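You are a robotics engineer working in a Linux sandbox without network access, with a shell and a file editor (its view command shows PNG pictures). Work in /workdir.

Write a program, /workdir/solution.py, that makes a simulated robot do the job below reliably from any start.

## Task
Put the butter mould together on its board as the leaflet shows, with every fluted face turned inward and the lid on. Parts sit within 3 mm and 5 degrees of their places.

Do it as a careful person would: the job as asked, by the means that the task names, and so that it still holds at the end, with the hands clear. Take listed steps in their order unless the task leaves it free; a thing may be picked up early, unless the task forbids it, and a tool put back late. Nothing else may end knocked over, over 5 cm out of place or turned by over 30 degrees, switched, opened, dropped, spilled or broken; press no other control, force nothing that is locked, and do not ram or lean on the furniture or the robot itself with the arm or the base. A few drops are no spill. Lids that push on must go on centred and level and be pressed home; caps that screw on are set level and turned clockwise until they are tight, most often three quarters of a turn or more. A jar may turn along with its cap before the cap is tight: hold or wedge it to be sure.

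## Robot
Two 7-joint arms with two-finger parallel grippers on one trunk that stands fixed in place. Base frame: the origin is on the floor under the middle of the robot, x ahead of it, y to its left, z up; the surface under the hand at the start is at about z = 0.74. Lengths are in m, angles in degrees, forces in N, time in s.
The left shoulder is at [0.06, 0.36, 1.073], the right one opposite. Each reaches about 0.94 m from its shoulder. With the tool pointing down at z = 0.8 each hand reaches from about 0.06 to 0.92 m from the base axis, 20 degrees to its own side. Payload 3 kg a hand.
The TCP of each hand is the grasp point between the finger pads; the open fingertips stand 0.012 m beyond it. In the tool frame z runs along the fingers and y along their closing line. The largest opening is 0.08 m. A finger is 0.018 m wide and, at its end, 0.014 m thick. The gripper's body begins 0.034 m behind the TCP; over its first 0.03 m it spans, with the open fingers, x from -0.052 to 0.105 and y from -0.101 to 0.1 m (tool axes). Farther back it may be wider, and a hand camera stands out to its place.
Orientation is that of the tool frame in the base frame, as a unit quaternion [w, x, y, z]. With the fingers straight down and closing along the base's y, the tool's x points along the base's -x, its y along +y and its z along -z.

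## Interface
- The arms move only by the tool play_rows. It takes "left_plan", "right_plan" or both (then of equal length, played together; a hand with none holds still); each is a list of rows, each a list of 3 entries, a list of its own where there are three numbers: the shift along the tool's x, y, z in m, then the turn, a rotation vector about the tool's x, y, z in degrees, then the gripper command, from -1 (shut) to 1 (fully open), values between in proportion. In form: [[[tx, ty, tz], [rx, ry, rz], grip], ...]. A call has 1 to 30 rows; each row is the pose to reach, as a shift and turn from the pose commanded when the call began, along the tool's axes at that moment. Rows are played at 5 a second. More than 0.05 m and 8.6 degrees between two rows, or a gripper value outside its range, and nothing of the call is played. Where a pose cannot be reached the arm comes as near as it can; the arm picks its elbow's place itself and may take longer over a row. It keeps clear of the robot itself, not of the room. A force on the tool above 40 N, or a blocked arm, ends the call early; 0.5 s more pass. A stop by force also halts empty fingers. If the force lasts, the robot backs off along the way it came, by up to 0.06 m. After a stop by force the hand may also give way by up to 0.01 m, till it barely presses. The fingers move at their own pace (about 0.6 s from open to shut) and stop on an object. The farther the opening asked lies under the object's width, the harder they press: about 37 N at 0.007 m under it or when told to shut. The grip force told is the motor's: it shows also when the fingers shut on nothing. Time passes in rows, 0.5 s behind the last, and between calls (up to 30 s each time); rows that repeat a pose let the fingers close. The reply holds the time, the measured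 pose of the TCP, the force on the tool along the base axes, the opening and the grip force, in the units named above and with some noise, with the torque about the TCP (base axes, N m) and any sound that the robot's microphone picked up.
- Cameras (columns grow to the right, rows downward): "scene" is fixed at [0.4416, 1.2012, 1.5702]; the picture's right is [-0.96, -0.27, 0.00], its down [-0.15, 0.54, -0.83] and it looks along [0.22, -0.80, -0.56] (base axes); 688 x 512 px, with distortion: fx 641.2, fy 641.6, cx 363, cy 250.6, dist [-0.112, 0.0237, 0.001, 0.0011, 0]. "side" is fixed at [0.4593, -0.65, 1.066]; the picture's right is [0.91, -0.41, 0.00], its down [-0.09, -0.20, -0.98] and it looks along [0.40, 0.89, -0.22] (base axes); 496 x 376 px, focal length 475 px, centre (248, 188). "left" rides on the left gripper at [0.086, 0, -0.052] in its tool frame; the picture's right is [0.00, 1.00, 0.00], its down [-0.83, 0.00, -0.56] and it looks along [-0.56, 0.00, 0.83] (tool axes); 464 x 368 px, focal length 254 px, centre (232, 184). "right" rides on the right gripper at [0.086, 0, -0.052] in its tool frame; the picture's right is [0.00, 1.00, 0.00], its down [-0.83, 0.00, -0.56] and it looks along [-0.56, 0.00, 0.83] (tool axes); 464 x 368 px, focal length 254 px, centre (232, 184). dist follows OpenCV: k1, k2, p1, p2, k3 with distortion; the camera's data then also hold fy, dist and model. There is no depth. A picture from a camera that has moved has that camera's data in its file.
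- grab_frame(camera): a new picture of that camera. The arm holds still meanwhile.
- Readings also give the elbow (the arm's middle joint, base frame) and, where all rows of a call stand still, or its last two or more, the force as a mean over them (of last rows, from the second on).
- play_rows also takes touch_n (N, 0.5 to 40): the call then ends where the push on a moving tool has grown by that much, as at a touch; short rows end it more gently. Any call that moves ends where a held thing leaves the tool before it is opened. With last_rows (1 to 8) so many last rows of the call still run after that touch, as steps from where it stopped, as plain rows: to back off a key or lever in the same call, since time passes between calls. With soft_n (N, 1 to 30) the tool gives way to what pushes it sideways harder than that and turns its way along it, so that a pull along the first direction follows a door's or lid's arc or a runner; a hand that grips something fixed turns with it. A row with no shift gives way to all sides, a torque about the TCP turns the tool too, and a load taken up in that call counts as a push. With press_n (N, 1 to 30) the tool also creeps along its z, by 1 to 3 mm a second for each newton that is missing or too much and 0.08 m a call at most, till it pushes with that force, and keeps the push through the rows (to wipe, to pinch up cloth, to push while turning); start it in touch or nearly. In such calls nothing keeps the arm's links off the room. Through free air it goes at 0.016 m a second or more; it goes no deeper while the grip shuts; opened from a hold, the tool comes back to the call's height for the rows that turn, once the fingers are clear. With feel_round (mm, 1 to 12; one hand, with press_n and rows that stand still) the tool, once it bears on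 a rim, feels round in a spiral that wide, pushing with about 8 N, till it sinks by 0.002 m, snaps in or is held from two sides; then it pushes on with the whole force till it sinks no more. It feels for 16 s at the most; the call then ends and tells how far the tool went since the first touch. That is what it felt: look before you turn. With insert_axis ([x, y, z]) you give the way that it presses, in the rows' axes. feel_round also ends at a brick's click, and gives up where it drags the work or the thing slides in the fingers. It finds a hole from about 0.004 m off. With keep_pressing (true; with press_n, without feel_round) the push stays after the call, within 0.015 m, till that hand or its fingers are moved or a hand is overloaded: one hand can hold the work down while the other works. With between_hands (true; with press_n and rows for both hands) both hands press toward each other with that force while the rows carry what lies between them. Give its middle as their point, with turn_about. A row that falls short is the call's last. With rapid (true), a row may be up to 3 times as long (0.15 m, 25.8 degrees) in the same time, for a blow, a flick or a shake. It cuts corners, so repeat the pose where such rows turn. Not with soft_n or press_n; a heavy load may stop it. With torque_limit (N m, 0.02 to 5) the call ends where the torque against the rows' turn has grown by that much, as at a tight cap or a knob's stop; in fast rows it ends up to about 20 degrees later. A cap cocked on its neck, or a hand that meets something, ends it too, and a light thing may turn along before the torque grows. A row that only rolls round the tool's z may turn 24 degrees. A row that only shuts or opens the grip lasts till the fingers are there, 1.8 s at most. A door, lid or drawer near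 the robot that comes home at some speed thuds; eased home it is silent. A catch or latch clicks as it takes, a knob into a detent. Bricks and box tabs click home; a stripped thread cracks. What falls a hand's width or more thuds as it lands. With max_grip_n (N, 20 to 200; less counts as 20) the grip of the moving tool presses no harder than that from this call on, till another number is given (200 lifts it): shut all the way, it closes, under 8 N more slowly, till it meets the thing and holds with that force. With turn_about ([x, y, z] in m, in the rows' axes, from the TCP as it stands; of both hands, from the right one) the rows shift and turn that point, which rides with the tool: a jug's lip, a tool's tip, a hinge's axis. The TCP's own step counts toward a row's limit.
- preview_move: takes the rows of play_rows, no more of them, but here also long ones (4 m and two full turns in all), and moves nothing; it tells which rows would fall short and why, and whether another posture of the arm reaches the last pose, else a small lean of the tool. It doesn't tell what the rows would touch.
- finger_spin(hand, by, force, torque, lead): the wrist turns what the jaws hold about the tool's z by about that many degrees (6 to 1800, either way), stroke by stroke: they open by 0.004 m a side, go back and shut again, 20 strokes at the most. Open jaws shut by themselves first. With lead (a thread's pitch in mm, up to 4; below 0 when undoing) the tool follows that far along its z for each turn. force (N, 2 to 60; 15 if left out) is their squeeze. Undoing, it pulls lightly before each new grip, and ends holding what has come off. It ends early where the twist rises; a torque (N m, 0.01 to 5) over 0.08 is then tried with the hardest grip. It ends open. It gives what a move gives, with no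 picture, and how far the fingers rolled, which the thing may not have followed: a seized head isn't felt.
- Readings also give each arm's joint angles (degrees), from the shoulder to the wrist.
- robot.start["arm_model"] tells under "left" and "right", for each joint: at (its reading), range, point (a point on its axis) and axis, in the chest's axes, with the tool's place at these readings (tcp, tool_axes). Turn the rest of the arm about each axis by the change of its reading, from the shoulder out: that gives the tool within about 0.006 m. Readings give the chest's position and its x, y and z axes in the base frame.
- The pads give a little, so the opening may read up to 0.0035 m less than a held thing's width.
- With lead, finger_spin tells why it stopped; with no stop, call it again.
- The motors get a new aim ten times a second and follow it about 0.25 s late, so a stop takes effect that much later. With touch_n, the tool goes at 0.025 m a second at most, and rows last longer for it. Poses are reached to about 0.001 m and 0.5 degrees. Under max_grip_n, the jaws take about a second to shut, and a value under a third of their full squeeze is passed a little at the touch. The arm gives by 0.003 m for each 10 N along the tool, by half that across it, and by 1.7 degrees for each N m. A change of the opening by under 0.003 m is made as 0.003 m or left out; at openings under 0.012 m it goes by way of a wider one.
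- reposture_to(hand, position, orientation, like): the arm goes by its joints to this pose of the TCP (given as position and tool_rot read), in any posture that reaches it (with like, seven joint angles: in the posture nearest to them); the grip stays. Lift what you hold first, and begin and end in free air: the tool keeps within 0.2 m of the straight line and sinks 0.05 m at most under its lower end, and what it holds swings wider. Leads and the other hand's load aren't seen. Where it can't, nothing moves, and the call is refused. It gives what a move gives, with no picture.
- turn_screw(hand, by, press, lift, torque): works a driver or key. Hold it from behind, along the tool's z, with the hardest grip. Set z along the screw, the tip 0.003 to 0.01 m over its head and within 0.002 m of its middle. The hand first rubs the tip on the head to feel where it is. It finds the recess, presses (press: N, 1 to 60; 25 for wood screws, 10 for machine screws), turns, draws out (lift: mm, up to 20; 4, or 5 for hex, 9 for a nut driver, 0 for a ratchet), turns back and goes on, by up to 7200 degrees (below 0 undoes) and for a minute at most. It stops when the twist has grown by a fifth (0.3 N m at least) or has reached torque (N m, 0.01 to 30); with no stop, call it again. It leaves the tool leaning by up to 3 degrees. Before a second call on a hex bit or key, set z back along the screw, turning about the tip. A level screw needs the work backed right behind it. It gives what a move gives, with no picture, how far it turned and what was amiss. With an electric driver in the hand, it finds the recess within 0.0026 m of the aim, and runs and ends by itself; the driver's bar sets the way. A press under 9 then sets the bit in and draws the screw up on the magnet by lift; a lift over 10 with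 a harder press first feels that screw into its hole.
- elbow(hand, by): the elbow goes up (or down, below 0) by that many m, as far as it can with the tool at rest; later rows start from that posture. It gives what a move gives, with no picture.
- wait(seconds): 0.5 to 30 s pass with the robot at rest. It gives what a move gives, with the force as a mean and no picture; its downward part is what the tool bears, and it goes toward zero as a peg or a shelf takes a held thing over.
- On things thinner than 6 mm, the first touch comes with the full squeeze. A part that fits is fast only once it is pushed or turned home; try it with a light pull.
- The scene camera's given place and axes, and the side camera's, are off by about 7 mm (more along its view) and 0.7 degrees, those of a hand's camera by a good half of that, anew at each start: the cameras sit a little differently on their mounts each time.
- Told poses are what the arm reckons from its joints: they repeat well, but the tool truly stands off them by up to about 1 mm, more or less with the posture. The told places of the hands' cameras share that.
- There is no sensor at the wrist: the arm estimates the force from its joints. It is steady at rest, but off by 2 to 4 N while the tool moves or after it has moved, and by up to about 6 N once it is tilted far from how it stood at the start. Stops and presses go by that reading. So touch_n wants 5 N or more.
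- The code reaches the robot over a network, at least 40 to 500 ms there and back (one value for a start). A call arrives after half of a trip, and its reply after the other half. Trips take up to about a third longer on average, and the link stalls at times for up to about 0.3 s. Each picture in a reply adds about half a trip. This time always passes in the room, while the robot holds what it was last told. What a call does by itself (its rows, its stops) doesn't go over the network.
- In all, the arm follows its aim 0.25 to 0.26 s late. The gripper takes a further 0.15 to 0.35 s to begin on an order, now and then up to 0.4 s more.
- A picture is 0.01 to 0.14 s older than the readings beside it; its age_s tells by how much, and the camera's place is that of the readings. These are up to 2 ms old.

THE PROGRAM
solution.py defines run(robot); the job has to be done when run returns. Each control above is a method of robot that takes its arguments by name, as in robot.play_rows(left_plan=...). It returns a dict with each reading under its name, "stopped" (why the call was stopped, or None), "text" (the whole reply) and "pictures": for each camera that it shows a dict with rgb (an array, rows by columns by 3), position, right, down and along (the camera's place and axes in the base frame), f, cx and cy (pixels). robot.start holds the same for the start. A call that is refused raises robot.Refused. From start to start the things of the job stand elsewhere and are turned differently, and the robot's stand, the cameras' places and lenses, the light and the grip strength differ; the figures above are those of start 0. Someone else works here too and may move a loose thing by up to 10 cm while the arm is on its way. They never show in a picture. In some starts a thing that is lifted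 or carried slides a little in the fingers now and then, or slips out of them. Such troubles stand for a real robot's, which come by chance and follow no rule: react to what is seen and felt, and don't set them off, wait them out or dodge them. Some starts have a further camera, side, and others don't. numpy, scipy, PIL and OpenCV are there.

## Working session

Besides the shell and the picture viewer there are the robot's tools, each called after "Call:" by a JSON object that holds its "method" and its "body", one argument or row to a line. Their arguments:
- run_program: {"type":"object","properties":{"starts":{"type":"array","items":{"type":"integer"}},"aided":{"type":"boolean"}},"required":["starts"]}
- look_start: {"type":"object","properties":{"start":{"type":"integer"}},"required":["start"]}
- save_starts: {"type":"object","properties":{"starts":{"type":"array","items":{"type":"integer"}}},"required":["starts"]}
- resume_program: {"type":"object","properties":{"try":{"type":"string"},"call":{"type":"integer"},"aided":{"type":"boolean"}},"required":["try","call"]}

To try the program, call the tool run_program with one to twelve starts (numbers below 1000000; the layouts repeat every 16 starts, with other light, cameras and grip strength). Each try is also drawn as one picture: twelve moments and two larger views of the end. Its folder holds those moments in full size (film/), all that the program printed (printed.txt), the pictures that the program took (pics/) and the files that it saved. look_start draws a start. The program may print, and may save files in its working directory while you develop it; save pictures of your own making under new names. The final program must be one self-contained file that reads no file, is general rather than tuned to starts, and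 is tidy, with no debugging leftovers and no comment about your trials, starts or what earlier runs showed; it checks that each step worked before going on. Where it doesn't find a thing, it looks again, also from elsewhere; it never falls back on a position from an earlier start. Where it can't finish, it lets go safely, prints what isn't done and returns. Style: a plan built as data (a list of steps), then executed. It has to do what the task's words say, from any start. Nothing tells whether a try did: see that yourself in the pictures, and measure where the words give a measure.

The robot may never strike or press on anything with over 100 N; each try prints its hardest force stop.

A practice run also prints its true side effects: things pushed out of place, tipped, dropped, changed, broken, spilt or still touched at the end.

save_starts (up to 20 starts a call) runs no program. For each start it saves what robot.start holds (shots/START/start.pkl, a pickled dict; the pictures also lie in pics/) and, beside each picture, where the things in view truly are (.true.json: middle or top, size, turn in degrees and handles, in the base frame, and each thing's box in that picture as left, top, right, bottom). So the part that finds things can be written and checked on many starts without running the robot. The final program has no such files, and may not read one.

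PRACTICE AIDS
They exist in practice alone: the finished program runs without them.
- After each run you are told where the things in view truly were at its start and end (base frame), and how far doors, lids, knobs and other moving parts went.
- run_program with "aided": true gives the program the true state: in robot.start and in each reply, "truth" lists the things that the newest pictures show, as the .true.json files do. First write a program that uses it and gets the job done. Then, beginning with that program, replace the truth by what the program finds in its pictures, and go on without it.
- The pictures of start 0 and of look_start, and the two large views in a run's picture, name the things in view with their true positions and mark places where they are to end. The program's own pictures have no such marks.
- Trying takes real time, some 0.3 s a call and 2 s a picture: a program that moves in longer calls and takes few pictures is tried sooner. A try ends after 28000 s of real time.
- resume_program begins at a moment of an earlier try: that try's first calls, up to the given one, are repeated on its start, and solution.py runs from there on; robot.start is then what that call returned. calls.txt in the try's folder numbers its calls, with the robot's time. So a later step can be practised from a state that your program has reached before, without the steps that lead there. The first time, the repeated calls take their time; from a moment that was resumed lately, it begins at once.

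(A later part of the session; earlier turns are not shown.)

```bash
cd /workdir && cat src/a_geometry.py
```

```text
"""Put the butter mould together on its board.

The hand cameras find the parts by fitting their known outlines to the pictures. PLAN lists
the leaflet's steps; each is planned for reach and clearance, carried out, and checked by eye.
Lengths are in m, angles in degrees, and poses are 4 x 4 matrices in the base frame.
"""
from collections import namedtuple
from itertools import permutations, product

import cv2
import numpy as np
from scipy.spatial.transform import Rotation

TABLE_Z = 0.74
HANDS = ("left", "right")
MM = 0.001


class Trouble(Exception):
    """A step went wrong in a way that a fresh look and another attempt may mend."""


# ---------------------------------------------------------------- poses and boxes

def frame(rotation=np.eye(3), position=(0, 0, 0)):
    rotation, position = np.asarray(rotation, float), np.asarray(position, float)
    pose = np.zeros(np.broadcast_shapes(rotation.shape[:-2], position.shape[:-1]) + (4, 4))
    pose[..., :3, :3], pose[..., :3, 3], pose[..., 3, 3] = rotation, position, 1
    return pose


def shift(x=0, y=0, z=0):
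    return frame(position=np.stack(np.broadcast_arrays(x, y, z), -1))


def turn(x=0, y=0, z=0):
    """The pose that turns by this rotation vector."""
    vector = np.stack(np.broadcast_arrays(x, y, z), -1).astype(float)
    matrix = Rotation.from_rotvec(vector.reshape(-1, 3), degrees=True).as_matrix()
    return frame(matrix.reshape(vector.shape + (3,)))


def inv(pose):
    back = np.swapaxes(pose[..., :3, :3], -1, -2)
    return frame(back, -(back @ pose[..., :3, 3:])[..., 0])


def twist(pose):
    """A pose as six numbers: its shift and its rotation vector."""
    vector = Rotation.from_matrix(pose[..., :3, :3]).as_rotvec(degrees=True)
    return np.concatenate([pose[..., :3, 3], vector], -1)


def untwist(six):
    six = np.moveaxis(np.asarray(six, float), -1, 0)
    return shift(*six[:3]) @ turn(*six[3:])


def apart(a, b):
    """Distance and angle between two poses."""
    six = twist(inv(a) @ b)
    return norm(six[:3]), norm(six[3:])


def carry_points(pose, points):
    return points @ np.swapaxes(pose[..., :3, :3], -1, -2) + pose[..., None, :3, 3]


def norm(vectors):
    return np.linalg.norm(vectors, axis=-1)


def unit(vectors):
    return vectors / (norm(vectors)[..., None] + 1e-12)


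def dot(a, b):
    return (a * b).sum(-1)


def wrap(angle):
    return (angle + 180) % 360 - 180


def bearing(vector):
    return np.degrees(np.arctan2(vector[..., 1], vector[..., 0]))


def grid(*axes):
    """Every combination of the given values, one array for each axis."""
    return np.array(list(product(*axes)), float).T


class Boxes(namedtuple("Boxes", "poses halves")):
    """A solid made of boxes."""

    @classmethod
    def spanning(cls, *spans):
        """Boxes from their spans (x0, x1, y0, y1, z0, z1) in mm."""
        spans = np.array(spans, float).reshape(-1, 3, 2) * MM
        return cls(frame(position=spans.mean(2)), np.ptp(spans, axis=2) / 2)

    @classmethod
    def joined(cls, solids):
        poses, halves = zip(cls.spanning(), *solids)
        return cls(np.concatenate(poses), np.concatenate(halves))

    def at(self, pose):
        return Boxes(pose[..., None, :, :] @ self.poses, self.halves)

    def gap(self, other):
        """Clearance to another solid, for each of this one's poses; below 0 they overlap."""
        if not len(other.halves):
            return np.ones(self.poses.shape[:-3])
        relative = inv(self.poses)[..., None, :, :] @ other.poses
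        rot, t = relative[..., :3, :3], relative[..., :3, 3]
        size, a, b = abs(rot), self.halves[:, None], other.halves
        gaps = np.maximum((abs(t) - a - dot(size, b[:, None])).max(-1),
                          (abs((rot * t[..., None]).sum(-2)) - b - (size * a[..., None]).sum(-2)).max(-1))
        for i, j in product(range(3), repeat=2):
            i1, i2, j1, j2 = (i + 1) % 3, (i + 2) % 3, (j + 1) % 3, (j + 2) % 3
            across = (abs(t[..., i2] * rot[..., i1, j] - t[..., i1] * rot[..., i2, j])
                      - a[..., i1] * size[..., i2, j] - a[..., i2] * size[..., i1, j]
                      - b[:, j1] * size[..., i, j2] - b[:, j2] * size[..., i, j1])
            length = np.sqrt(np.maximum(1 - rot[..., i, j] ** 2, 0))
            gaps = np.maximum(gaps, np.where(length > 0.05, across / np.maximum(length, 0.05), -1))
        return gaps.min((-1, -2))

    def hides(self, eye, points):
        """Which points this solid hides from the eye."""
        into = inv(self.poses)
        origin = carry_points(into, eye[None])
        ray = carry_points(into, points) - origin + 1e-12
        half = (self.halves - 0.4 * MM)[:, None]
        one, two = (-half - origin) / ray, (half - origin) / ray
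        enter, leave = np.minimum(one, two).max(-1), np.maximum(one, two).min(-1)
        return ((enter < leave) & (enter < 1) & (leave > 0)).any(0)


# ---------------------------------------------------------------- the parts
# A part's origin is under its middle; x runs along it, z up, and a wall's flutes face +y.

Edges = namedtuple("Edges", "points along face_a face_b rim")
Shape = namedtuple("Shape", "name size solid edges")


def edge(start, end, face_a, face_b, rim=False):
    """Sample points on the edge between two faces; beyond a rim lies a dark hollow."""
    start, end = np.array(start, float), np.array(end, float)
    length = norm(end - start)
    if length < 5:
        return []
    places = np.linspace(2.5, length - 2.5, max(3, int(length / 5))) / length
    return [((start + s * (end - start)) * MM, (end - start) / length, face_a, face_b, rim) for s in places]


def prism_edges(profile, half):
    """The edges of a counterclockwise (x, z) profile in mm, drawn out to y = +-half."""
    corners = np.array([(x, 0, z) for x, z in profile], float)
    runs = unit(np.roll(corners, -1, 0) - corners)
    normals = np.cross(runs, (0, -1, 0))
    y, samples = np.array([0, 1.0, 0]), []
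    for i, corner in enumerate(corners):
        samples += edge(corner - half * y, corner + half * y, normals[i - 1], normals[i])
        for side in (y, -y):
            samples += edge(corner + half * side, corners[(i + 1) % len(corners)] + half * side, normals[i], side)
    return samples


def make_shape(name, size, spans, samples):
    return Shape(name, np.array(size) * MM, Boxes.spanning(*spans), Edges(*map(np.array, zip(*samples))))


def make_wall(name, length, height, notch_x, notched_on_top):
    """A 12 mm plate with two chamfered notches, 13 mm wide and 24 mm deep."""
    end, inner, outer, chamfer = length / 2, notch_x - 6.5, notch_x + 6.5, 1.5
    half = [(inner - chamfer, 0), (inner, chamfer), (inner, 24), (outer, 24), (outer, chamfer),
            (outer + chamfer, 0), (end, 0), (end, height)]
    profile = half + [(-x, z) for x, z in half[::-1]]
    spans = [(-end, end, 24, height), (-inner, inner, 0, 25), (outer, end, 0, 25), (-end, -outer, 0, 25)]
    if notched_on_top:
        profile = [(-x, height - z) for x, z in profile]
        spans = [(x0, x1, height - z1, height - z0) for x0, x1, z0, z1 in spans]
    return make_shape(name, (length, 12, height), [(x0, x1, -6, 6, z0, z1) for x0, x1, z0, z1 in spans],
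                      prism_edges(profile, 6))


def make_board():
    samples = prism_edges([(-105, 0), (105, 0), (105, 20), (-105, 20)], 70)
    for y in (-36, 36):
        corners = np.array([(-86, y - 6.5, 20), (86, y - 6.5, 20), (86, y + 6.5, 20), (-86, y + 6.5, 20)])
        for start, end in zip(corners, np.roll(corners, -1, 0)):
            samples += edge(start, end, (0, 0, 1), unit(np.cross((0, 0, 1), end - start)), rim=True)
    return make_shape("board", (210, 140, 20), [(-105, 105, -70, 70, 0, 20)], samples)


BOARD = make_board()
SIDE = make_wall("long side", 170, 54, 61, True)
END = make_wall("short end", 112, 48, 36, False)
LID = make_shape("lid", (132, 82, 16),
                 [(-66, 66, -41, 41, 8, 16), (-54, 54, -29, 29, 0, 9), (-14, 14, -14, 14, 15, 48)],
                 prism_edges([(-65.7, 8.4), (65.7, 8.4), (65.7, 15.6), (-65.7, 15.6)], 40.7))
PARTS = (BOARD, LID, SIDE, SIDE, END, END)

# Where the parts belong, in the board's frame, with the flutes turned inward.
SEATS = {
    "long side": (shift(0, -0.036, 0.014), shift(0, 0.036, 0.014) @ turn(z=180)),
    "short end": (shift(0.061, 0, 0.02) @ turn(z=90), shift(-0.061, 0, 0.02) @ turn(z=-90)),
    "lid": (shift(z=0.06), shift(z=0.06) @ turn(z=180)),
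}

# The leaflet's frame is at the middle of its foot; it leans back toward its +x.
LEAFLET_LEAN = turn(y=27)
LEAFLET = Boxes.spanning((0, 120, -215, 215, 0, 305)).at(LEAFLET_LEAN)
TABLE = Boxes.spanning((250, 1500, -1000, 1000, -100, 0)).at(shift(z=TABLE_Z))


class Thing:
    """A part, with where it was last seen and whether its fluted face is known."""

    def __init__(self, shape, pose):
        self.shape, self.pose = shape, pose
        self.faced = shape is BOARD or shape is LID

    @property
    def solid(self):
        return self.shape.solid.at(self.pose)

    @property
    def middle(self):
        return (self.pose @ shift(z=self.shape.size[2] / 2))[:3, 3]
```

```bash
cd /workdir && cat src/b_arm.py
```

```text
# ---------------------------------------------------------------- the arms

POINT_DOWN = turn(y=180)
PAD = 0.004  # the middle of the pads lies this far beyond the TCP
CAMERA = shift(0.086, 0, -0.052) @ turn(y=-34.26)  # its z is the line of sight
HAND_BODY = Boxes.spanning((-21, 21, -101, 101, -50, -34), (-31, 31, -101, 101, -105, -48),
                           (-52, -28, -17, 17, -82, -44), (72, 111, -16, 16, -82, -46),
                           (28, 80, -8, 8, -96, -66), (-46, 46, -95, 95, -155, -105),
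                           (-52, 52, -52, 52, -295, -155))


def fingers(opening):
    inner = opening / 2 / MM
    spans = [(-9.5, 9.5, inner, inner + 14.5, -6, 12), (-11, 11, inner + 7, inner + 27, -36, -6)]
    return Boxes.spanning(*spans, *[(x0, x1, -y1, -y0, z0, z1) for x0, x1, y0, y1, z0, z1 in spans])


def hand_solid(opening):
    return Boxes.joined([HAND_BODY, fingers(opening)])


def lean_and_heading(pose):
    """Split a tool pose into a level rotation vector and a turn about the vertical."""
    axis = np.cross((0, 0, -1), pose[:3, 2])
    lean = unit(axis) * np.degrees(np.arctan2(norm(axis), -pose[2, 2]))
    return lean, bearing(-(turn(*-lean) @ pose)[:3, 0])


def glide(start, end, long_way=False, step=0.035, angle=7.0):
    """Poses on the straight way from start to end, easing in and out."""
    (lean0, head0), (lean1, head1) = lean_and_heading(start), lean_and_heading(end)
    swing = wrap(head1 - head0)
    swing -= 360 * np.sign(swing) * long_way
    rows = max(norm(end[:3, 3] - start[:3, 3]) / step, (abs(swing) + norm(lean1 - lean0)) / angle)
    count = int(np.ceil(rows)) + (2 if rows > 1 else 0)
    speed = np.ones(max(count, 1))
    speed[[0, -1]] = 0.4
    s = np.cumsum(speed)[:, None] / speed.sum()
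    return (frame(position=start[:3, 3] + s * (end[:3, 3] - start[:3, 3]))
            @ turn(*(lean0 + s * (lean1 - lean0)).T) @ turn(z=head0 + s[:, 0] * swing) @ POINT_DOWN)


class Arm:
    """One arm: what it can reach, and its moves by tool poses."""

    def __init__(self, link, name):
        self.link, self.name, self.opening = link, name, 0.08
        model = link.start["arm_model"][name]
        points, tool_z = np.array(model["point"]), np.array(model["tool_axes"][2])
        self.shoulder = points[0] + link.start["chest position"]
        self.upper, self.fore = norm(points[3] - points[1]), norm(points[4] - points[3])
        to_tool = model["tcp"] - points[4]
        self.length = to_tool @ tool_z
        self.offset = norm(to_tool - self.length * tool_z)
        self.roll_sign = np.sign(tool_z @ model["axis"][6])
        self.roll_range = model["range"][6]
        self.side = np.sign(self.shoulder[1])

    @property
    def pose(self):
        w, x, y, z = self.link.readings[self.name + "_tool_rot"]
        return frame(Rotation.from_quat([x, y, z, w]).as_matrix(), self.link.readings[self.name + "_position"])

    @property
    def width(self):
        return self.link.readings[self.name + "_width"]

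    def posture(self, poses):
        """With the elbow up: the wrist's place, the spare reach, and the wrist joints' spare angle."""
        z = poses[..., :3, 2]
        behind = poses[..., :3, 3] - self.length * z - self.shoulder
        forearm = unit(behind)
        for _ in range(6):
            outward = unit(forearm - dot(forearm, z)[..., None] * z)
            wrist = behind - self.offset * outward
            span, line = norm(wrist), unit(wrist)
            hinge = unit(np.cross((0, 0, 1), line))
            cosine = (span ** 2 + self.fore ** 2 - self.upper ** 2) / (2 * span * self.fore)
            droop = (np.arccos(np.clip(cosine, -1, 1)) + np.radians(12.1))[..., None]
            forearm = np.cos(droop) * line + np.sin(droop) * np.cross(hinge, line)
        back = -poses[..., :3, 0]
        roll = self.roll_sign * np.degrees(np.arctan2(dot(np.cross(outward, back), z), dot(outward, back)))
        low, high = self.roll_range
        rolled = abs(wrap(roll - (low + high) / 2))
        bend = np.degrees(np.arccos(np.clip(dot(forearm, z), -1, 1)))
        twisted = np.degrees(np.arccos(np.clip(dot(np.cross(outward, z), hinge), -1, 1)))
        spare_angle = np.minimum.reduce([(high - low) / 2 - rolled, 2 * (bend - 5), 130 - twisted])
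        return wrist + self.shoulder, np.minimum(self.upper + self.fore - span, span - 0.3), spare_angle

    def strain(self, poses):
        """A cost of nearing the arm's limits; infinite beyond them."""
        _, reach, angle = self.posture(poses)
        cost = np.clip(1 - reach / 0.025, 0, 1) ** 2 * 3 + np.clip(1 - angle / 30, 0, 1) ** 2 * 3
        return np.where((reach > 0.5 * MM) & (angle > 6), cost, np.inf)

    def clearance(self, poses, opening, obstacles):
        """How far the hand and the wrist stay from the obstacles at each pose."""
        wrist = Boxes.spanning((-55, 55, -55, 55, -60, 60)).at(frame(position=self.posture(poses)[0]))
        return np.minimum(hand_solid(opening).at(poses).gap(obstacles), wrist.gap(obstacles))

    def rows(self, poses):
        grip = self.opening / 0.04 - 1
        return {self.name + "_plan": [[six[:3].tolist(), six[3:].tolist(), grip]
                                      for six in twist(inv(self.pose) @ np.array(poses))]}

    def play(self, poses, **limits):
        """Go through the poses. Returns why the arm stopped early, or None."""
        for first in range(0, len(poses), 22):
            stopped = self.link.call("play_rows", **self.rows(poses[first:first + 22]), **limits)["stopped"]
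            if stopped:
                return stopped
        return None

    def follow(self, poses):
        """Go through free air and come to rest."""
        stopped = self.play([*poses, poses[-1]])
        if stopped:
            raise Trouble(f"the {self.name} hand {stopped}")
        distance, angle = apart(self.pose, poses[-1])
        if distance > 0.006 or angle > 3:
            raise Trouble(f"the {self.name} hand fell short by {distance / MM:.0f} mm, {angle:.0f} degrees")

    def feel(self, *poses, force=8):
        """Go slowly by way of the poses. Returns whether something was touched."""
        way = np.concatenate([glide(a, b, step=0.005, angle=2) for a, b in zip([self.pose, *poses], poses)])
        stopped = self.play(way, touch_n=force)
        if stopped and "left the tool" in stopped:
            raise Trouble(f"the {self.name} hand {stopped}")
        return bool(stopped)

    def grip(self, opening):
        self.opening = opening
        self.play([self.pose] * 4)


class Link:
    """The robot, with its latest readings."""

    def __init__(self, robot):
        self.robot, self.start, self.readings = robot, robot.start, dict(robot.start)

    def call(self, control, **arguments):
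        try:
            reply = getattr(self.robot, control)(**arguments)
        except self.robot.Refused as refusal:
            raise Trouble(f"{control} was refused: {refusal}") from None
        self.readings.update(reply)
        return reply
```

```bash
cd /workdir && cat src/c_vision.py
```

```text
# ---------------------------------------------------------------- seeing

# How a thing may have moved: the spread of a twist (shift, turn) about a frame.
Freedom = namedtuple("Freedom", "frame spread")
Outline = namedtuple("Outline", "points pixels normals outer")
MOUNT_SPREAD = np.array([4 * MM] * 3 + [0.4] * 3)
POSTURE_SPREAD = np.array([0.4 * MM] * 3 + [0.05] * 3)
NOISE = np.random.default_rng(0)


def resting(thing, slack, angle, lift=0.7 * MM, tilt=0.1):
    return Freedom(shift(*thing.middle), np.array([slack, slack, lift, tilt, tilt, angle]))


def lookup(image, pixels):
    """An image's values at (..., 2) pixel places; 0 outside it."""
    flat = pixels.reshape(-1, 2).astype(np.float32)
    padded = np.concatenate([flat, np.zeros((512 - len(flat) % 512, 2), np.float32)]).reshape(-1, 512, 2)
    values = cv2.remap(image, padded, None, cv2.INTER_LINEAR)
    return values.reshape((-1,) + image.shape[2:])[:len(flat)].reshape(pixels.shape[:-1] + image.shape[2:])


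class Camera:
    """What has been learnt of a camera: how it sits on its mount, and the table's tone in it."""

    def __init__(self):
        self.mount, self.tones = np.eye(4), []


class View:
    """A picture with its camera's place. The solid 'hand' is the gripper that shows in it."""

    def __init__(self, camera, picture, hand):
        self.camera, self.hand, self.nudge = camera, hand, np.eye(4)
        axes = np.stack([picture["right"], picture["down"], picture["along"]], 1)
        self.told = frame(Rotation.from_matrix(axes).as_matrix(), picture["position"])
        self.focal, self.centre = picture["f"], np.array([picture["cx"], picture["cy"]]) - 0.5
        rgb = np.asarray(picture["rgb"], np.float32)
        self.size = np.array(rgb.shape[1::-1])
        red, _, blue = cv2.split(cv2.GaussianBlur(rgb, (0, 0), 0.8))
        self.tone, self.light = np.log((red + 2) / (blue + 2)), rgb.mean(2)
        self.channels = np.dstack([rgb[..., 0] - rgb[..., 2], self.light]) * (100 / np.median(self.light))
        self.clear = ~self.cover(hand, 4)

    @property
    def pose(self):
        return self.told @ self.camera.mount @ self.nudge

    def project(self, points):
        local = carry_points(inv(self.pose), points)
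        return local[..., :2] / np.maximum(local[..., 2:], 1e-3) * self.focal + self.centre

    def shows(self, pixels, border=3):
        return ((pixels >= border) & (pixels < self.size - 1 - border)).all(-1)

    def cover(self, solid, margin):
        """The pixels that a solid covers, with a margin."""
        mask = np.zeros(self.size[::-1], np.uint8)
        for pose, half in zip(*solid):
            corners = self.project(carry_points(pose, grid(*[(-1, 1)] * 3).T * half))
            cv2.fillConvexPoly(mask, cv2.convexHull(np.clip(corners, -5e3, 5e3).round().astype(np.int32)), 1)
        return cv2.dilate(mask, np.ones((2 * margin + 1,) * 2, np.uint8)) > 0

    def note_table_tone(self):
        spots = self.project(grid(np.arange(0.45, 0.95, 0.01), np.arange(-0.45, 0.5, 0.01), [TABLE_Z]).T)
        spots = spots[lookup(self.clear.astype(np.float32), spots) > 0.5]
        self.camera.tones.append(np.percentile(lookup(self.tone, spots), 40))

    def wood(self):
        """1 where the picture shows wood, -1 where it shows the table, else 0."""
        tone = self.tone - np.median(self.camera.tones)
        return ((tone > 0.7) * 1.0 - (tone < 0.3)).astype(np.float32) * (self.clear & (self.light > 18))

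    def outline(self, thing, others):
        """The samples on a thing's edges that this picture should show."""
        edges, eye = thing.shape.edges, self.pose[:3, 3]
        sight = carry_points(inv(thing.pose), eye[None]) - edges.points
        a, b = dot(edges.face_a, unit(sight)), dot(edges.face_b, unit(sight))
        outer = np.where(edges.rim, a > 0, (a > 0) != (b > 0))
        crease = (np.minimum(a, b) > 0.2) & (norm(sight) < 0.13)
        outward = np.where(edges.rim[:, None], edges.face_b, edges.face_a + edges.face_b)
        points = carry_points(thing.pose, edges.points)
        pixels = self.project(points)
        run, out = (self.project(carry_points(thing.pose, edges.points + 0.1 * MM * way)) - pixels
                    for way in (edges.along, outward))
        normals = unit(run)[:, ::-1] * (1, -1)
        normals *= np.where(dot(normals, out) < 0, -1, 1)[:, None]
        keep = (outer | crease) & self.shows(pixels) & (abs(dot(edges.along, unit(sight))) < 0.97)
        front = Boxes.joined([self.hand, *[other.solid for other in others if other is not thing]])
        front = Boxes.joined([Boxes(front.poses, front.halves + 0.7 * MM), thing.solid])
        keep[keep] = ~front.hides(eye, points[keep])
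        return Outline(points[keep], pixels[keep], normals[keep], outer[keep])

    def edge_strength(self, outline, offsets):
        """How much of an edge lies at each offset along the samples' normals."""
        normals = outline.normals[:, None, None]
        spots = (outline.pixels[:, None, None] + normals * offsets[:, None, None]
                 + normals[..., ::-1] * (1, -1) * np.array([-1.5, 0, 1.5])[:, None])
        drop = (lookup(self.channels, spots - normals) - lookup(self.channels, spots + normals)).mean(2)
        warm, light = drop[..., 0], drop[..., 1]
        strength = np.where(outline.outer[:, None],
                            np.hypot(np.maximum(warm, 0), 0.6 * light) + 0.5 * np.minimum(warm, 0), 0.6 * abs(light))
        return np.maximum(strength, 0) * self.shows(spots[:, :, 1], 2)

    def nearest_edges(self, outline, reach):
        """For each sample: the offset of the edge nearby, in pixels, and how far to trust it."""
        offsets = np.arange(-reach - 0.5, reach + 0.6, 0.25)
        strength = self.edge_strength(outline, offsets)
        peaks = (strength[:, 1:-1] >= strength[:, :-2]) & (strength[:, 1:-1] > strength[:, 2:])
        best = (peaks * strength[:, 1:-1] * np.exp(-0.5 * (offsets[1:-1] / reach) ** 2)).argmax(1)
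        rows = np.arange(len(best))
        before, at, after = (strength[rows, best + k] for k in range(3))
        offset = offsets[best + 1] + 0.125 * np.clip((before - after) / (before - 2 * at + after - 1e-6), -1, 1)
        return offset, peaks[rows, best] * np.clip((at - 5) / 20, 0, 1)

    def slopes(self, outline, about):
        """Pixels that each sample moves along its normal for each unit of a twist about a frame."""
        local = carry_points(inv(self.pose), outline.points)
        depth = local[:, 2:]
        pull = np.hstack([outline.normals, -dot(outline.normals, local[:, :2])[:, None] / depth]) * self.focal / depth
        pull = pull @ self.pose[:3, :3].T @ about[:3, :3]
        return np.hstack([pull, np.radians(np.cross(carry_points(inv(about), outline.points), pull))])


def displace(thing, about, six):
    thing.pose = about @ untwist(six) @ inv(about) @ thing.pose


def seek(views, thing, freedom, others):
    """Bring a thing's pose near the best match of its edges, anywhere within its freedom."""
    for scale in (1, 0.5, 0.25, 0.1):
        trials = NOISE.normal(size=(2500, 6)) * freedom.spread * scale
        trials[0] = 0
        score = -0.5 * (trials / freedom.spread) ** 2 @ np.full(6, 0.3)
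        for view in views:
            outline = view.outline(thing, others)
            if len(outline.points):
                moved = trials @ view.slopes(outline, freedom.frame).T
                reach = int(np.clip(3 * moved.std(), 3, 60))
                strength = np.minimum(view.edge_strength(outline, np.arange(-reach, reach + 1.0)) / 40, 1)
                strength = cv2.GaussianBlur(strength, (0, 1), max(0.5, reach / 14))
                index = np.clip(np.round(moved).astype(int) + reach, 0, 2 * reach)
                score += (strength / (strength.max() + 1e-6))[np.arange(len(strength)), index].sum(1)
        displace(thing, freedom.frame, trials[score.argmax()])


def fit(views, freedoms, others, calibrate=False, reaches=(3, 2, 1.5, 1.5)):
    """Fit the things' edges to the pictures; with calibrate, the cameras' mounts as well."""
    spreads = {thing: freedom.spread for thing, freedom in freedoms.items()}
    totals = {thing: np.zeros(6) for thing in freedoms}
    for view in views if calibrate else ():
        spreads[view], totals[view] = POSTURE_SPREAD, twist(view.nudge)
        spreads[view.camera], totals[view.camera] = MOUNT_SPREAD, twist(view.camera.mount)
    place = {key: slice(6 * i, 6 * i + 6) for i, key in enumerate(spreads)}
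    prior = np.concatenate(list(spreads.values())) ** -2.0
    for reach in reaches:
        slopes, offsets, trusts = [np.zeros((0, len(prior)))], [[]], [[]]
        for view, (thing, freedom) in product(views, freedoms.items()):
            outline = view.outline(thing, others)
            offset, trust = view.nearest_edges(outline, reach)
            rows = np.zeros((len(offset), len(prior)))
            rows[:, place[thing]] = view.slopes(outline, freedom.frame)
            if calibrate:
                rows[:, place[view]] = rows[:, place[view.camera]] = -view.slopes(outline, view.pose)
            slopes.append(rows), offsets.append(offset), trusts.append(trust * np.where(outline.outer, 1, 0.5))
        slopes, offsets, trusts = map(np.concatenate, (slopes, offsets, trusts))
        step, total = np.zeros(len(prior)), np.concatenate(list(totals.values()))
        for width in (reach, reach / 2, reach / 3):
            weighted = slopes.T * trusts / (1 + ((offsets - slopes @ step) / width) ** 2)
            step = np.linalg.solve(weighted @ slopes + np.diag(prior), weighted @ offsets - prior * total)
        for key, where in place.items():
            totals[key] = totals[key] + step[where]
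            if key in freedoms:
                displace(key, freedoms[key].frame, step[where])
            else:
                setattr(key, "nudge" if key in views else "mount", untwist(totals[key]))


def match(views, thing, others):
    """How well the pictures bear a thing's pose out (1 at best), and by how many samples."""
    hits = spills = count = 0
    for view in views:
        outline = view.outline(thing, others)
        offset, trust = view.nearest_edges(outline, 2)
        inside = lookup(view.wood(), outline.pixels - 2.5 * outline.normals)
        hits += ((abs(offset) < 1.1) * np.minimum(2 * trust, 1))[outline.outer].sum()
        spills += (inside[outline.outer] < -0.5).sum()
        count += outline.outer.sum()
    return (hits - 2 * spills) / max(count, 12), count


def settle(views, thing, freedom, others):
    """Seek and fit one thing. Returns its match."""
    seek(views, thing, freedom, others)
    fit(views, {thing: freedom}, others)
    return match(views, thing, others)[0]


def fluting(views, thing, others):
    """Above 0 where a wall's +y face shows flutes or its other face none; near 0 if unseen."""
    length, _, height = thing.shape.size
    half = length / 2 - 0.036
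    verdict = 0
    for view, side in product(views, (1, -1)):
        local = grid(np.linspace(-half, half, 60), [side * 0.006], height - np.arange(0.01, 0.036, 0.005)).T
        points = carry_points(thing.pose, local)
        pixels = view.project(points)
        pitch = norm(pixels[-5] - pixels[0]) / (2 * half) * 0.0087
        slant = side * unit(view.pose[:3, 3] - thing.middle) @ thing.pose[:3, 1]
        front = Boxes.joined([view.hand, *[other.solid for other in others if other is not thing]])
        seen = (view.shows(pixels) & ~front.hides(view.pose[:3, 3], points)).reshape(60, 5).all(0)
        if slant < 0.3 or pitch < 3.5 or norm(pixels[4] - pixels[0]) < 4 or seen.sum() < 3:
            continue
        stripes = np.log(lookup(view.light, pixels).reshape(60, 5)[:, seen].mean(1) + 5)
        ripple = stripes - cv2.GaussianBlur(stripes[None], (0, 1), 0.005 / (2 * half / 59))[0]
        verdict += side * np.clip(np.log(np.median(abs(ripple)) / 0.03 + 1e-6), -1, 1)
    return verdict


# ---------------------------------------------------------------- finding

CELL = 0.0025
MAP_X, MAP_Y = np.arange(0.33, 1.12, CELL), np.arange(-0.65, 0.7, CELL)


def wood_map(views, woods, z):
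    """For each cell of a level plane: near 1 if all views see wood there, below 0 if some see table."""
    cells = np.stack(np.broadcast_arrays(MAP_X[:, None], MAP_Y, z), -1)
    seen = np.array([lookup(wood, view.project(cells)) for view, wood in zip(views, woods)])
    wood, table = np.maximum(seen, 0).sum(0), np.maximum(-seen, 0).sum(0)
    return (wood - 2.5 * table) / (wood + table + 1)


def rectangles(level, length, width, count):
    """The places (x, y, yaw) where a rectangle of wood fits a map best."""
    radius = int(np.hypot(length, width) / 2 / CELL) + 6
    x, y = np.mgrid[-radius:radius + 1, -radius:radius + 1] * CELL
    yaws, scores = np.arange(0, 180, 4), []
    for yaw in np.radians(yaws):
        beyond = np.maximum(abs(x * np.cos(yaw) + y * np.sin(yaw)) - length / 2,
                            abs(y * np.cos(yaw) - x * np.sin(yaw)) - width / 2)
        inside, ring = beyond < 0, (beyond > 0.002) & (beyond < 0.012)
        scores.append(cv2.filter2D(level, -1, (inside / inside.sum() - 0.5 * ring / ring.sum()).astype(np.float32)))
    best, which = np.max(scores, 0), np.argmax(scores, 0)
    for _ in range(count):
        i, j = np.unravel_index(best.argmax(), best.shape)
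        if best[i, j] > 0.15:
            yield MAP_X[i], MAP_Y[j], yaws[which[i, j]]
        best[max(i - 8, 0):i + 9, max(j - 8, 0):j + 9] = -1


def postures(shape):
    """The ways a part can rest on a level top: its pose over the spot, and its top's size and height."""
    length, thickness, height = shape.size
    yield np.eye(4), length, thickness, height
    if shape in (SIDE, END):
        for roll in (90, -90):
            yield shift(z=thickness / 2) @ turn(x=roll) @ shift(z=-height / 2), length, height, thickness


def find_on_table(views, shape, known):
    """Guesses at a part that rests on the table, from the wood that the known things don't explain."""
    woods = [view.wood() for view in views]
    for view, wood in zip(views, woods):
        wood[view.cover(Boxes.joined(thing.solid for thing in known), 2) & (wood > 0)] = 0
    for rest, length, width, top in postures(shape):
        for x, y, yaw in rectangles(wood_map(views, woods, TABLE_Z + top), length, width, 3):
            yield Thing(shape, shift(x, y, TABLE_Z) @ turn(z=yaw) @ rest)


def find_leaflet(views):
    """The leaflet's frame, from its white border against the table; None if it isn't seen."""
    along = np.linspace(-0.2, 0.2, 15)
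    rim = [(0, y, 0) for y in along] + [(0, y, z) for y in (-0.21, 0.21) for z in (0.02, 0.04, 0.06, 0.08)]
    inward = [(0, 0, 1)] * 15 + [(0, -y, 0) for y in (-1, 1) for _ in range(4)]
    paper, table = (carry_points(LEAFLET_LEAN, rim + np.multiply(inward, step)) for step in (0.007, -0.015))
    x, y, yaw = grid(np.arange(0.75, 1.15, 0.008), np.arange(-0.45, 0.45, 0.015), np.arange(-30, 31, 3))
    poses, score = shift(x, y, TABLE_Z) @ turn(z=yaw), 0
    for view in views:
        wood = view.wood()
        white = (view.clear & (wood == 0) & (view.light > 1.15 * np.median(view.light))).astype(np.float32)
        inside = lookup(white, view.project(carry_points(poses, paper)))
        outside = lookup(wood, view.project(carry_points(poses, table)))
        score = score + (inside * (outside < -0.5)).sum(1)
    return poses[score.argmax()] if score.max() > 12 else None
```

```bash
cd /workdir && cat dev/lib.py dev/t_find.py dev/hook.py dev/exp4.py; ls dev runs
```

```text
import pickle,glob,json,time,sys,os
SRC=''.join(open(f).read() for f in sorted(glob.glob('/workdir/src/[a-z]_*.py')))
exec(compile(SRC,'src','exec'))
np.set_printoptions(suppress=True,linewidth=170,precision=3)
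def load(run):
    log,dbg=pickle.load(open(run+'/log.pkl','rb'))
    class R: start=log[0][2]
    L=Link(R); A={h:Arm(L,h) for h in HANDS}; C={h:Camera() for h in HANDS}; V=[]
    for i,(n,k,r) in enumerate(log[1:]):
        L.readings.update(r)
        if n=='grab_frame' and k['camera'] in C:
            c=k['camera']; v=View(C[c],r['pictures'][c],fingers(A[c].width).at(A[c].pose)); v.rgb=r['pictures'][c]['rgb']; v.tool=A[c].pose; v.call=i+1; v.name=c; v.truth=r.get('truth'); V.append(v)
    return log,dbg,A,C,V
def draw(v,things,sc=2):
    im=cv2.resize(v.rgb,None,fx=sc,fy=sc,interpolation=cv2.INTER_CUBIC)
    for t in things:
        o=v.outline(t,things); off,tr=v.nearest_edges(o,2)
        for p,ou,f,w in zip(o.pixels,o.outer,off,tr):
            col=((0,255,0) if ou else (0,200,255)) if abs(f)<1.1 and w>.2 else (255,0,0)
            cv2.circle(im,tuple(((p+.5)*sc*8-4).astype(int)),11,col,-1,cv2.LINE_AA,3)
    return im
def mont(ims,name='/workdir/dev/m.png',cols=3,w=620):
    ims=[cv2.resize(i,(w,int(w*368/464)),interpolation=cv2.INTER_AREA) for i in ims]
    while len(ims)%cols: ims.append(ims[0]*0)
    cv2.imwrite(name,np.vstack([np.hstack(ims[k:k+cols]) for k in range(0,len(ims),cols)])[...,::-1])
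NAMES={'mould board':BOARD,'long mould side':SIDE,'short mould end':END,'mould lid':LID}
def truth(s):
    return [Thing(NAMES[t['name']],shift(*t['centre'][:2],.74)@turn(z=t['yaw'])) for t in json.load(open(f'/workdir/shots/{s%16}/pics/000_scene.true.json'))['things'] if t['name'] in NAMES]
exec(open('/workdir/dev/lib.py').read())
for s in map(int,sys.argv[1:]):
    t0=time.time()
    log,_,A,C,V=load(glob.glob(f'runs/00[78]_start{s}')[0])
    S=[V[i] for i in (0,1,2,5,6,7)]
    for v in S: v.note_table_tone()
    known=[]; out=[]
    for shape in PARTS:
        c=[]
        for t in find_on_table(S,shape,known):
            c.append((settle(S,t,resting(t,.005,3),known),t))
        c.sort(key=lambda x:-x[0]); known.append(c[0][1])
        out.append('/'.join(f'{q:.2f}' for q,_ in c[:3]))
        if shape is BOARD:
            fit(V,{known[0]:resting(known[0],.01,3,1e-5,1e-3)},known,True,(10,7,4,2,1.5))
    fit(V,{t:resting(t,.01,3,1e-5,1e-3) for t in known},known,True)
    print(s,out,round(time.time()-t0,1),'s'); T=truth(s); o=[]
    for t in known:
        g=min((g for g in T if g.shape is t.shape),key=lambda g:norm(g.middle-t.middle)); e=twist(inv(g.pose)@t.pose)
        o.append(f'{t.shape.name[:2]} {norm(e[:3])/MM:.1f}mm {wrap(2*e[5])/2:.1f}d q{match(V,t,known)[0]:.2f}'+(f' f{fluting(S,t,known)*(1 if abs(e[5])<90 else -1):.1f}' if not t.faced else ''))
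    lf=find_leaflet(S)
    print('   ',' | '.join(o)); print('   ',[twist(c.mount)*[1e3,1e3,1e3,1,1,1] for c in C.values()],twist(lf)[[0,1,5]] if lf is not None else None)
mont([draw(v,known) for v in V[:9]])


# ---- development recorder (not part of the final program)
import pickle as _pickle, time as _time
_run = run
class _Rec:
    def __init__(s, robot):
        s._r = robot; s.start = robot.start; s.Refused = robot.Refused; s.log = [('start', {}, robot.start)]
    def __getattr__(s, name):
        f = getattr(s._r, name)
        def g(**k):
            r = f(**k); s.log.append((name, k, r)); return r
        return g
def run(robot):
    rec = _Rec(robot); globals()['_REC'] = rec
    try:
        _run(rec)
    finally:
        for _, _, r in rec.log:
            for p in r.get('pictures', {}).values():
                p = p
        _pickle.dump((rec.log, globals().get('_DBG')), open('log.pkl', 'wb'))
SURVEY = ((0.62, 0.40, -25, 15), (0.79, 0.25, -120, 10), (0.66, 0.08, 0, 15))
def viewpoints(target, heading, dip, distance):
    return shift(*target) @ turn(z=heading) @ POINT_DOWN @ turn(y=dip - 90) @ shift(z=-distance) @ inv(CAMERA)
def go(a,T):
    for lw in (False,True):
        w=glide(a.pose,T,lw)
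        if (a.posture(w)[2]>3).all(): break
    a.follow(w)
def run(robot):
    L=Link(robot); A=[Arm(L,h) for h in HANDS]
    tr=[t for t in robot.start['truth'] if 'board' in t['name']][0]
    park=lambda a: go(a,shift(.45,a.side*.55,1.05)@POINT_DOWN)
    park(A[1])
    for a in A:
        for x,y,h,t in SURVEY:
            go(a,shift(x,a.side*y,1.04)@turn(z=a.side*h)@POINT_DOWN@turn(y=t)); L.call('grab_frame',camera=a.name)
        c=np.array(tr['centre'])+[0,0,.01]; b=bearing(c-a.shoulder)
        for off,d0 in ((50,.2),(-130,.24)):
            hd,dip,dist=grid(np.arange(-180,180,10),(50,60,70,80),(.2,.24,.28))
            P=viewpoints(c,hd,dip,dist)
            cost=a.strain(P)+abs(wrap(hd-b-a.side*off))/15+abs(dip-70)/15+abs(dist-d0)/.04+1e3*(P[:,2,3]<.87)
            go(a,P[cost.argmin()]); L.call('grab_frame',camera=a.name)
        go(a,shift(z=.12)@shift(x=-.05)@a.pose)
        park(a)
    L.call('grab_frame',camera='scene')
dev:
c0.png
c1.png
c2.png
exp1.py
exp2.py
exp3.py
exp4.py
hook.py
hv0.png
hv1.png
leaf.png
lib.py
m.png
m7.npy
meas.py
meas2.py
mini.py
mont.py
ov0.png
ov1.png
ov2.png
ov3.png
overview.py
r.png
t_arm.py
t_find.py
t_tone.py

runs:
002_start12
003_start7
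004_start7
005_start7
006_start7
007_start0
007_start1
007_start2
007_start3
008_start10
008_start11
008_start12
008_start13
008_start14
008_start15
008_start4
008_start5
008_start6
008_start7
008_start8
008_start9
```

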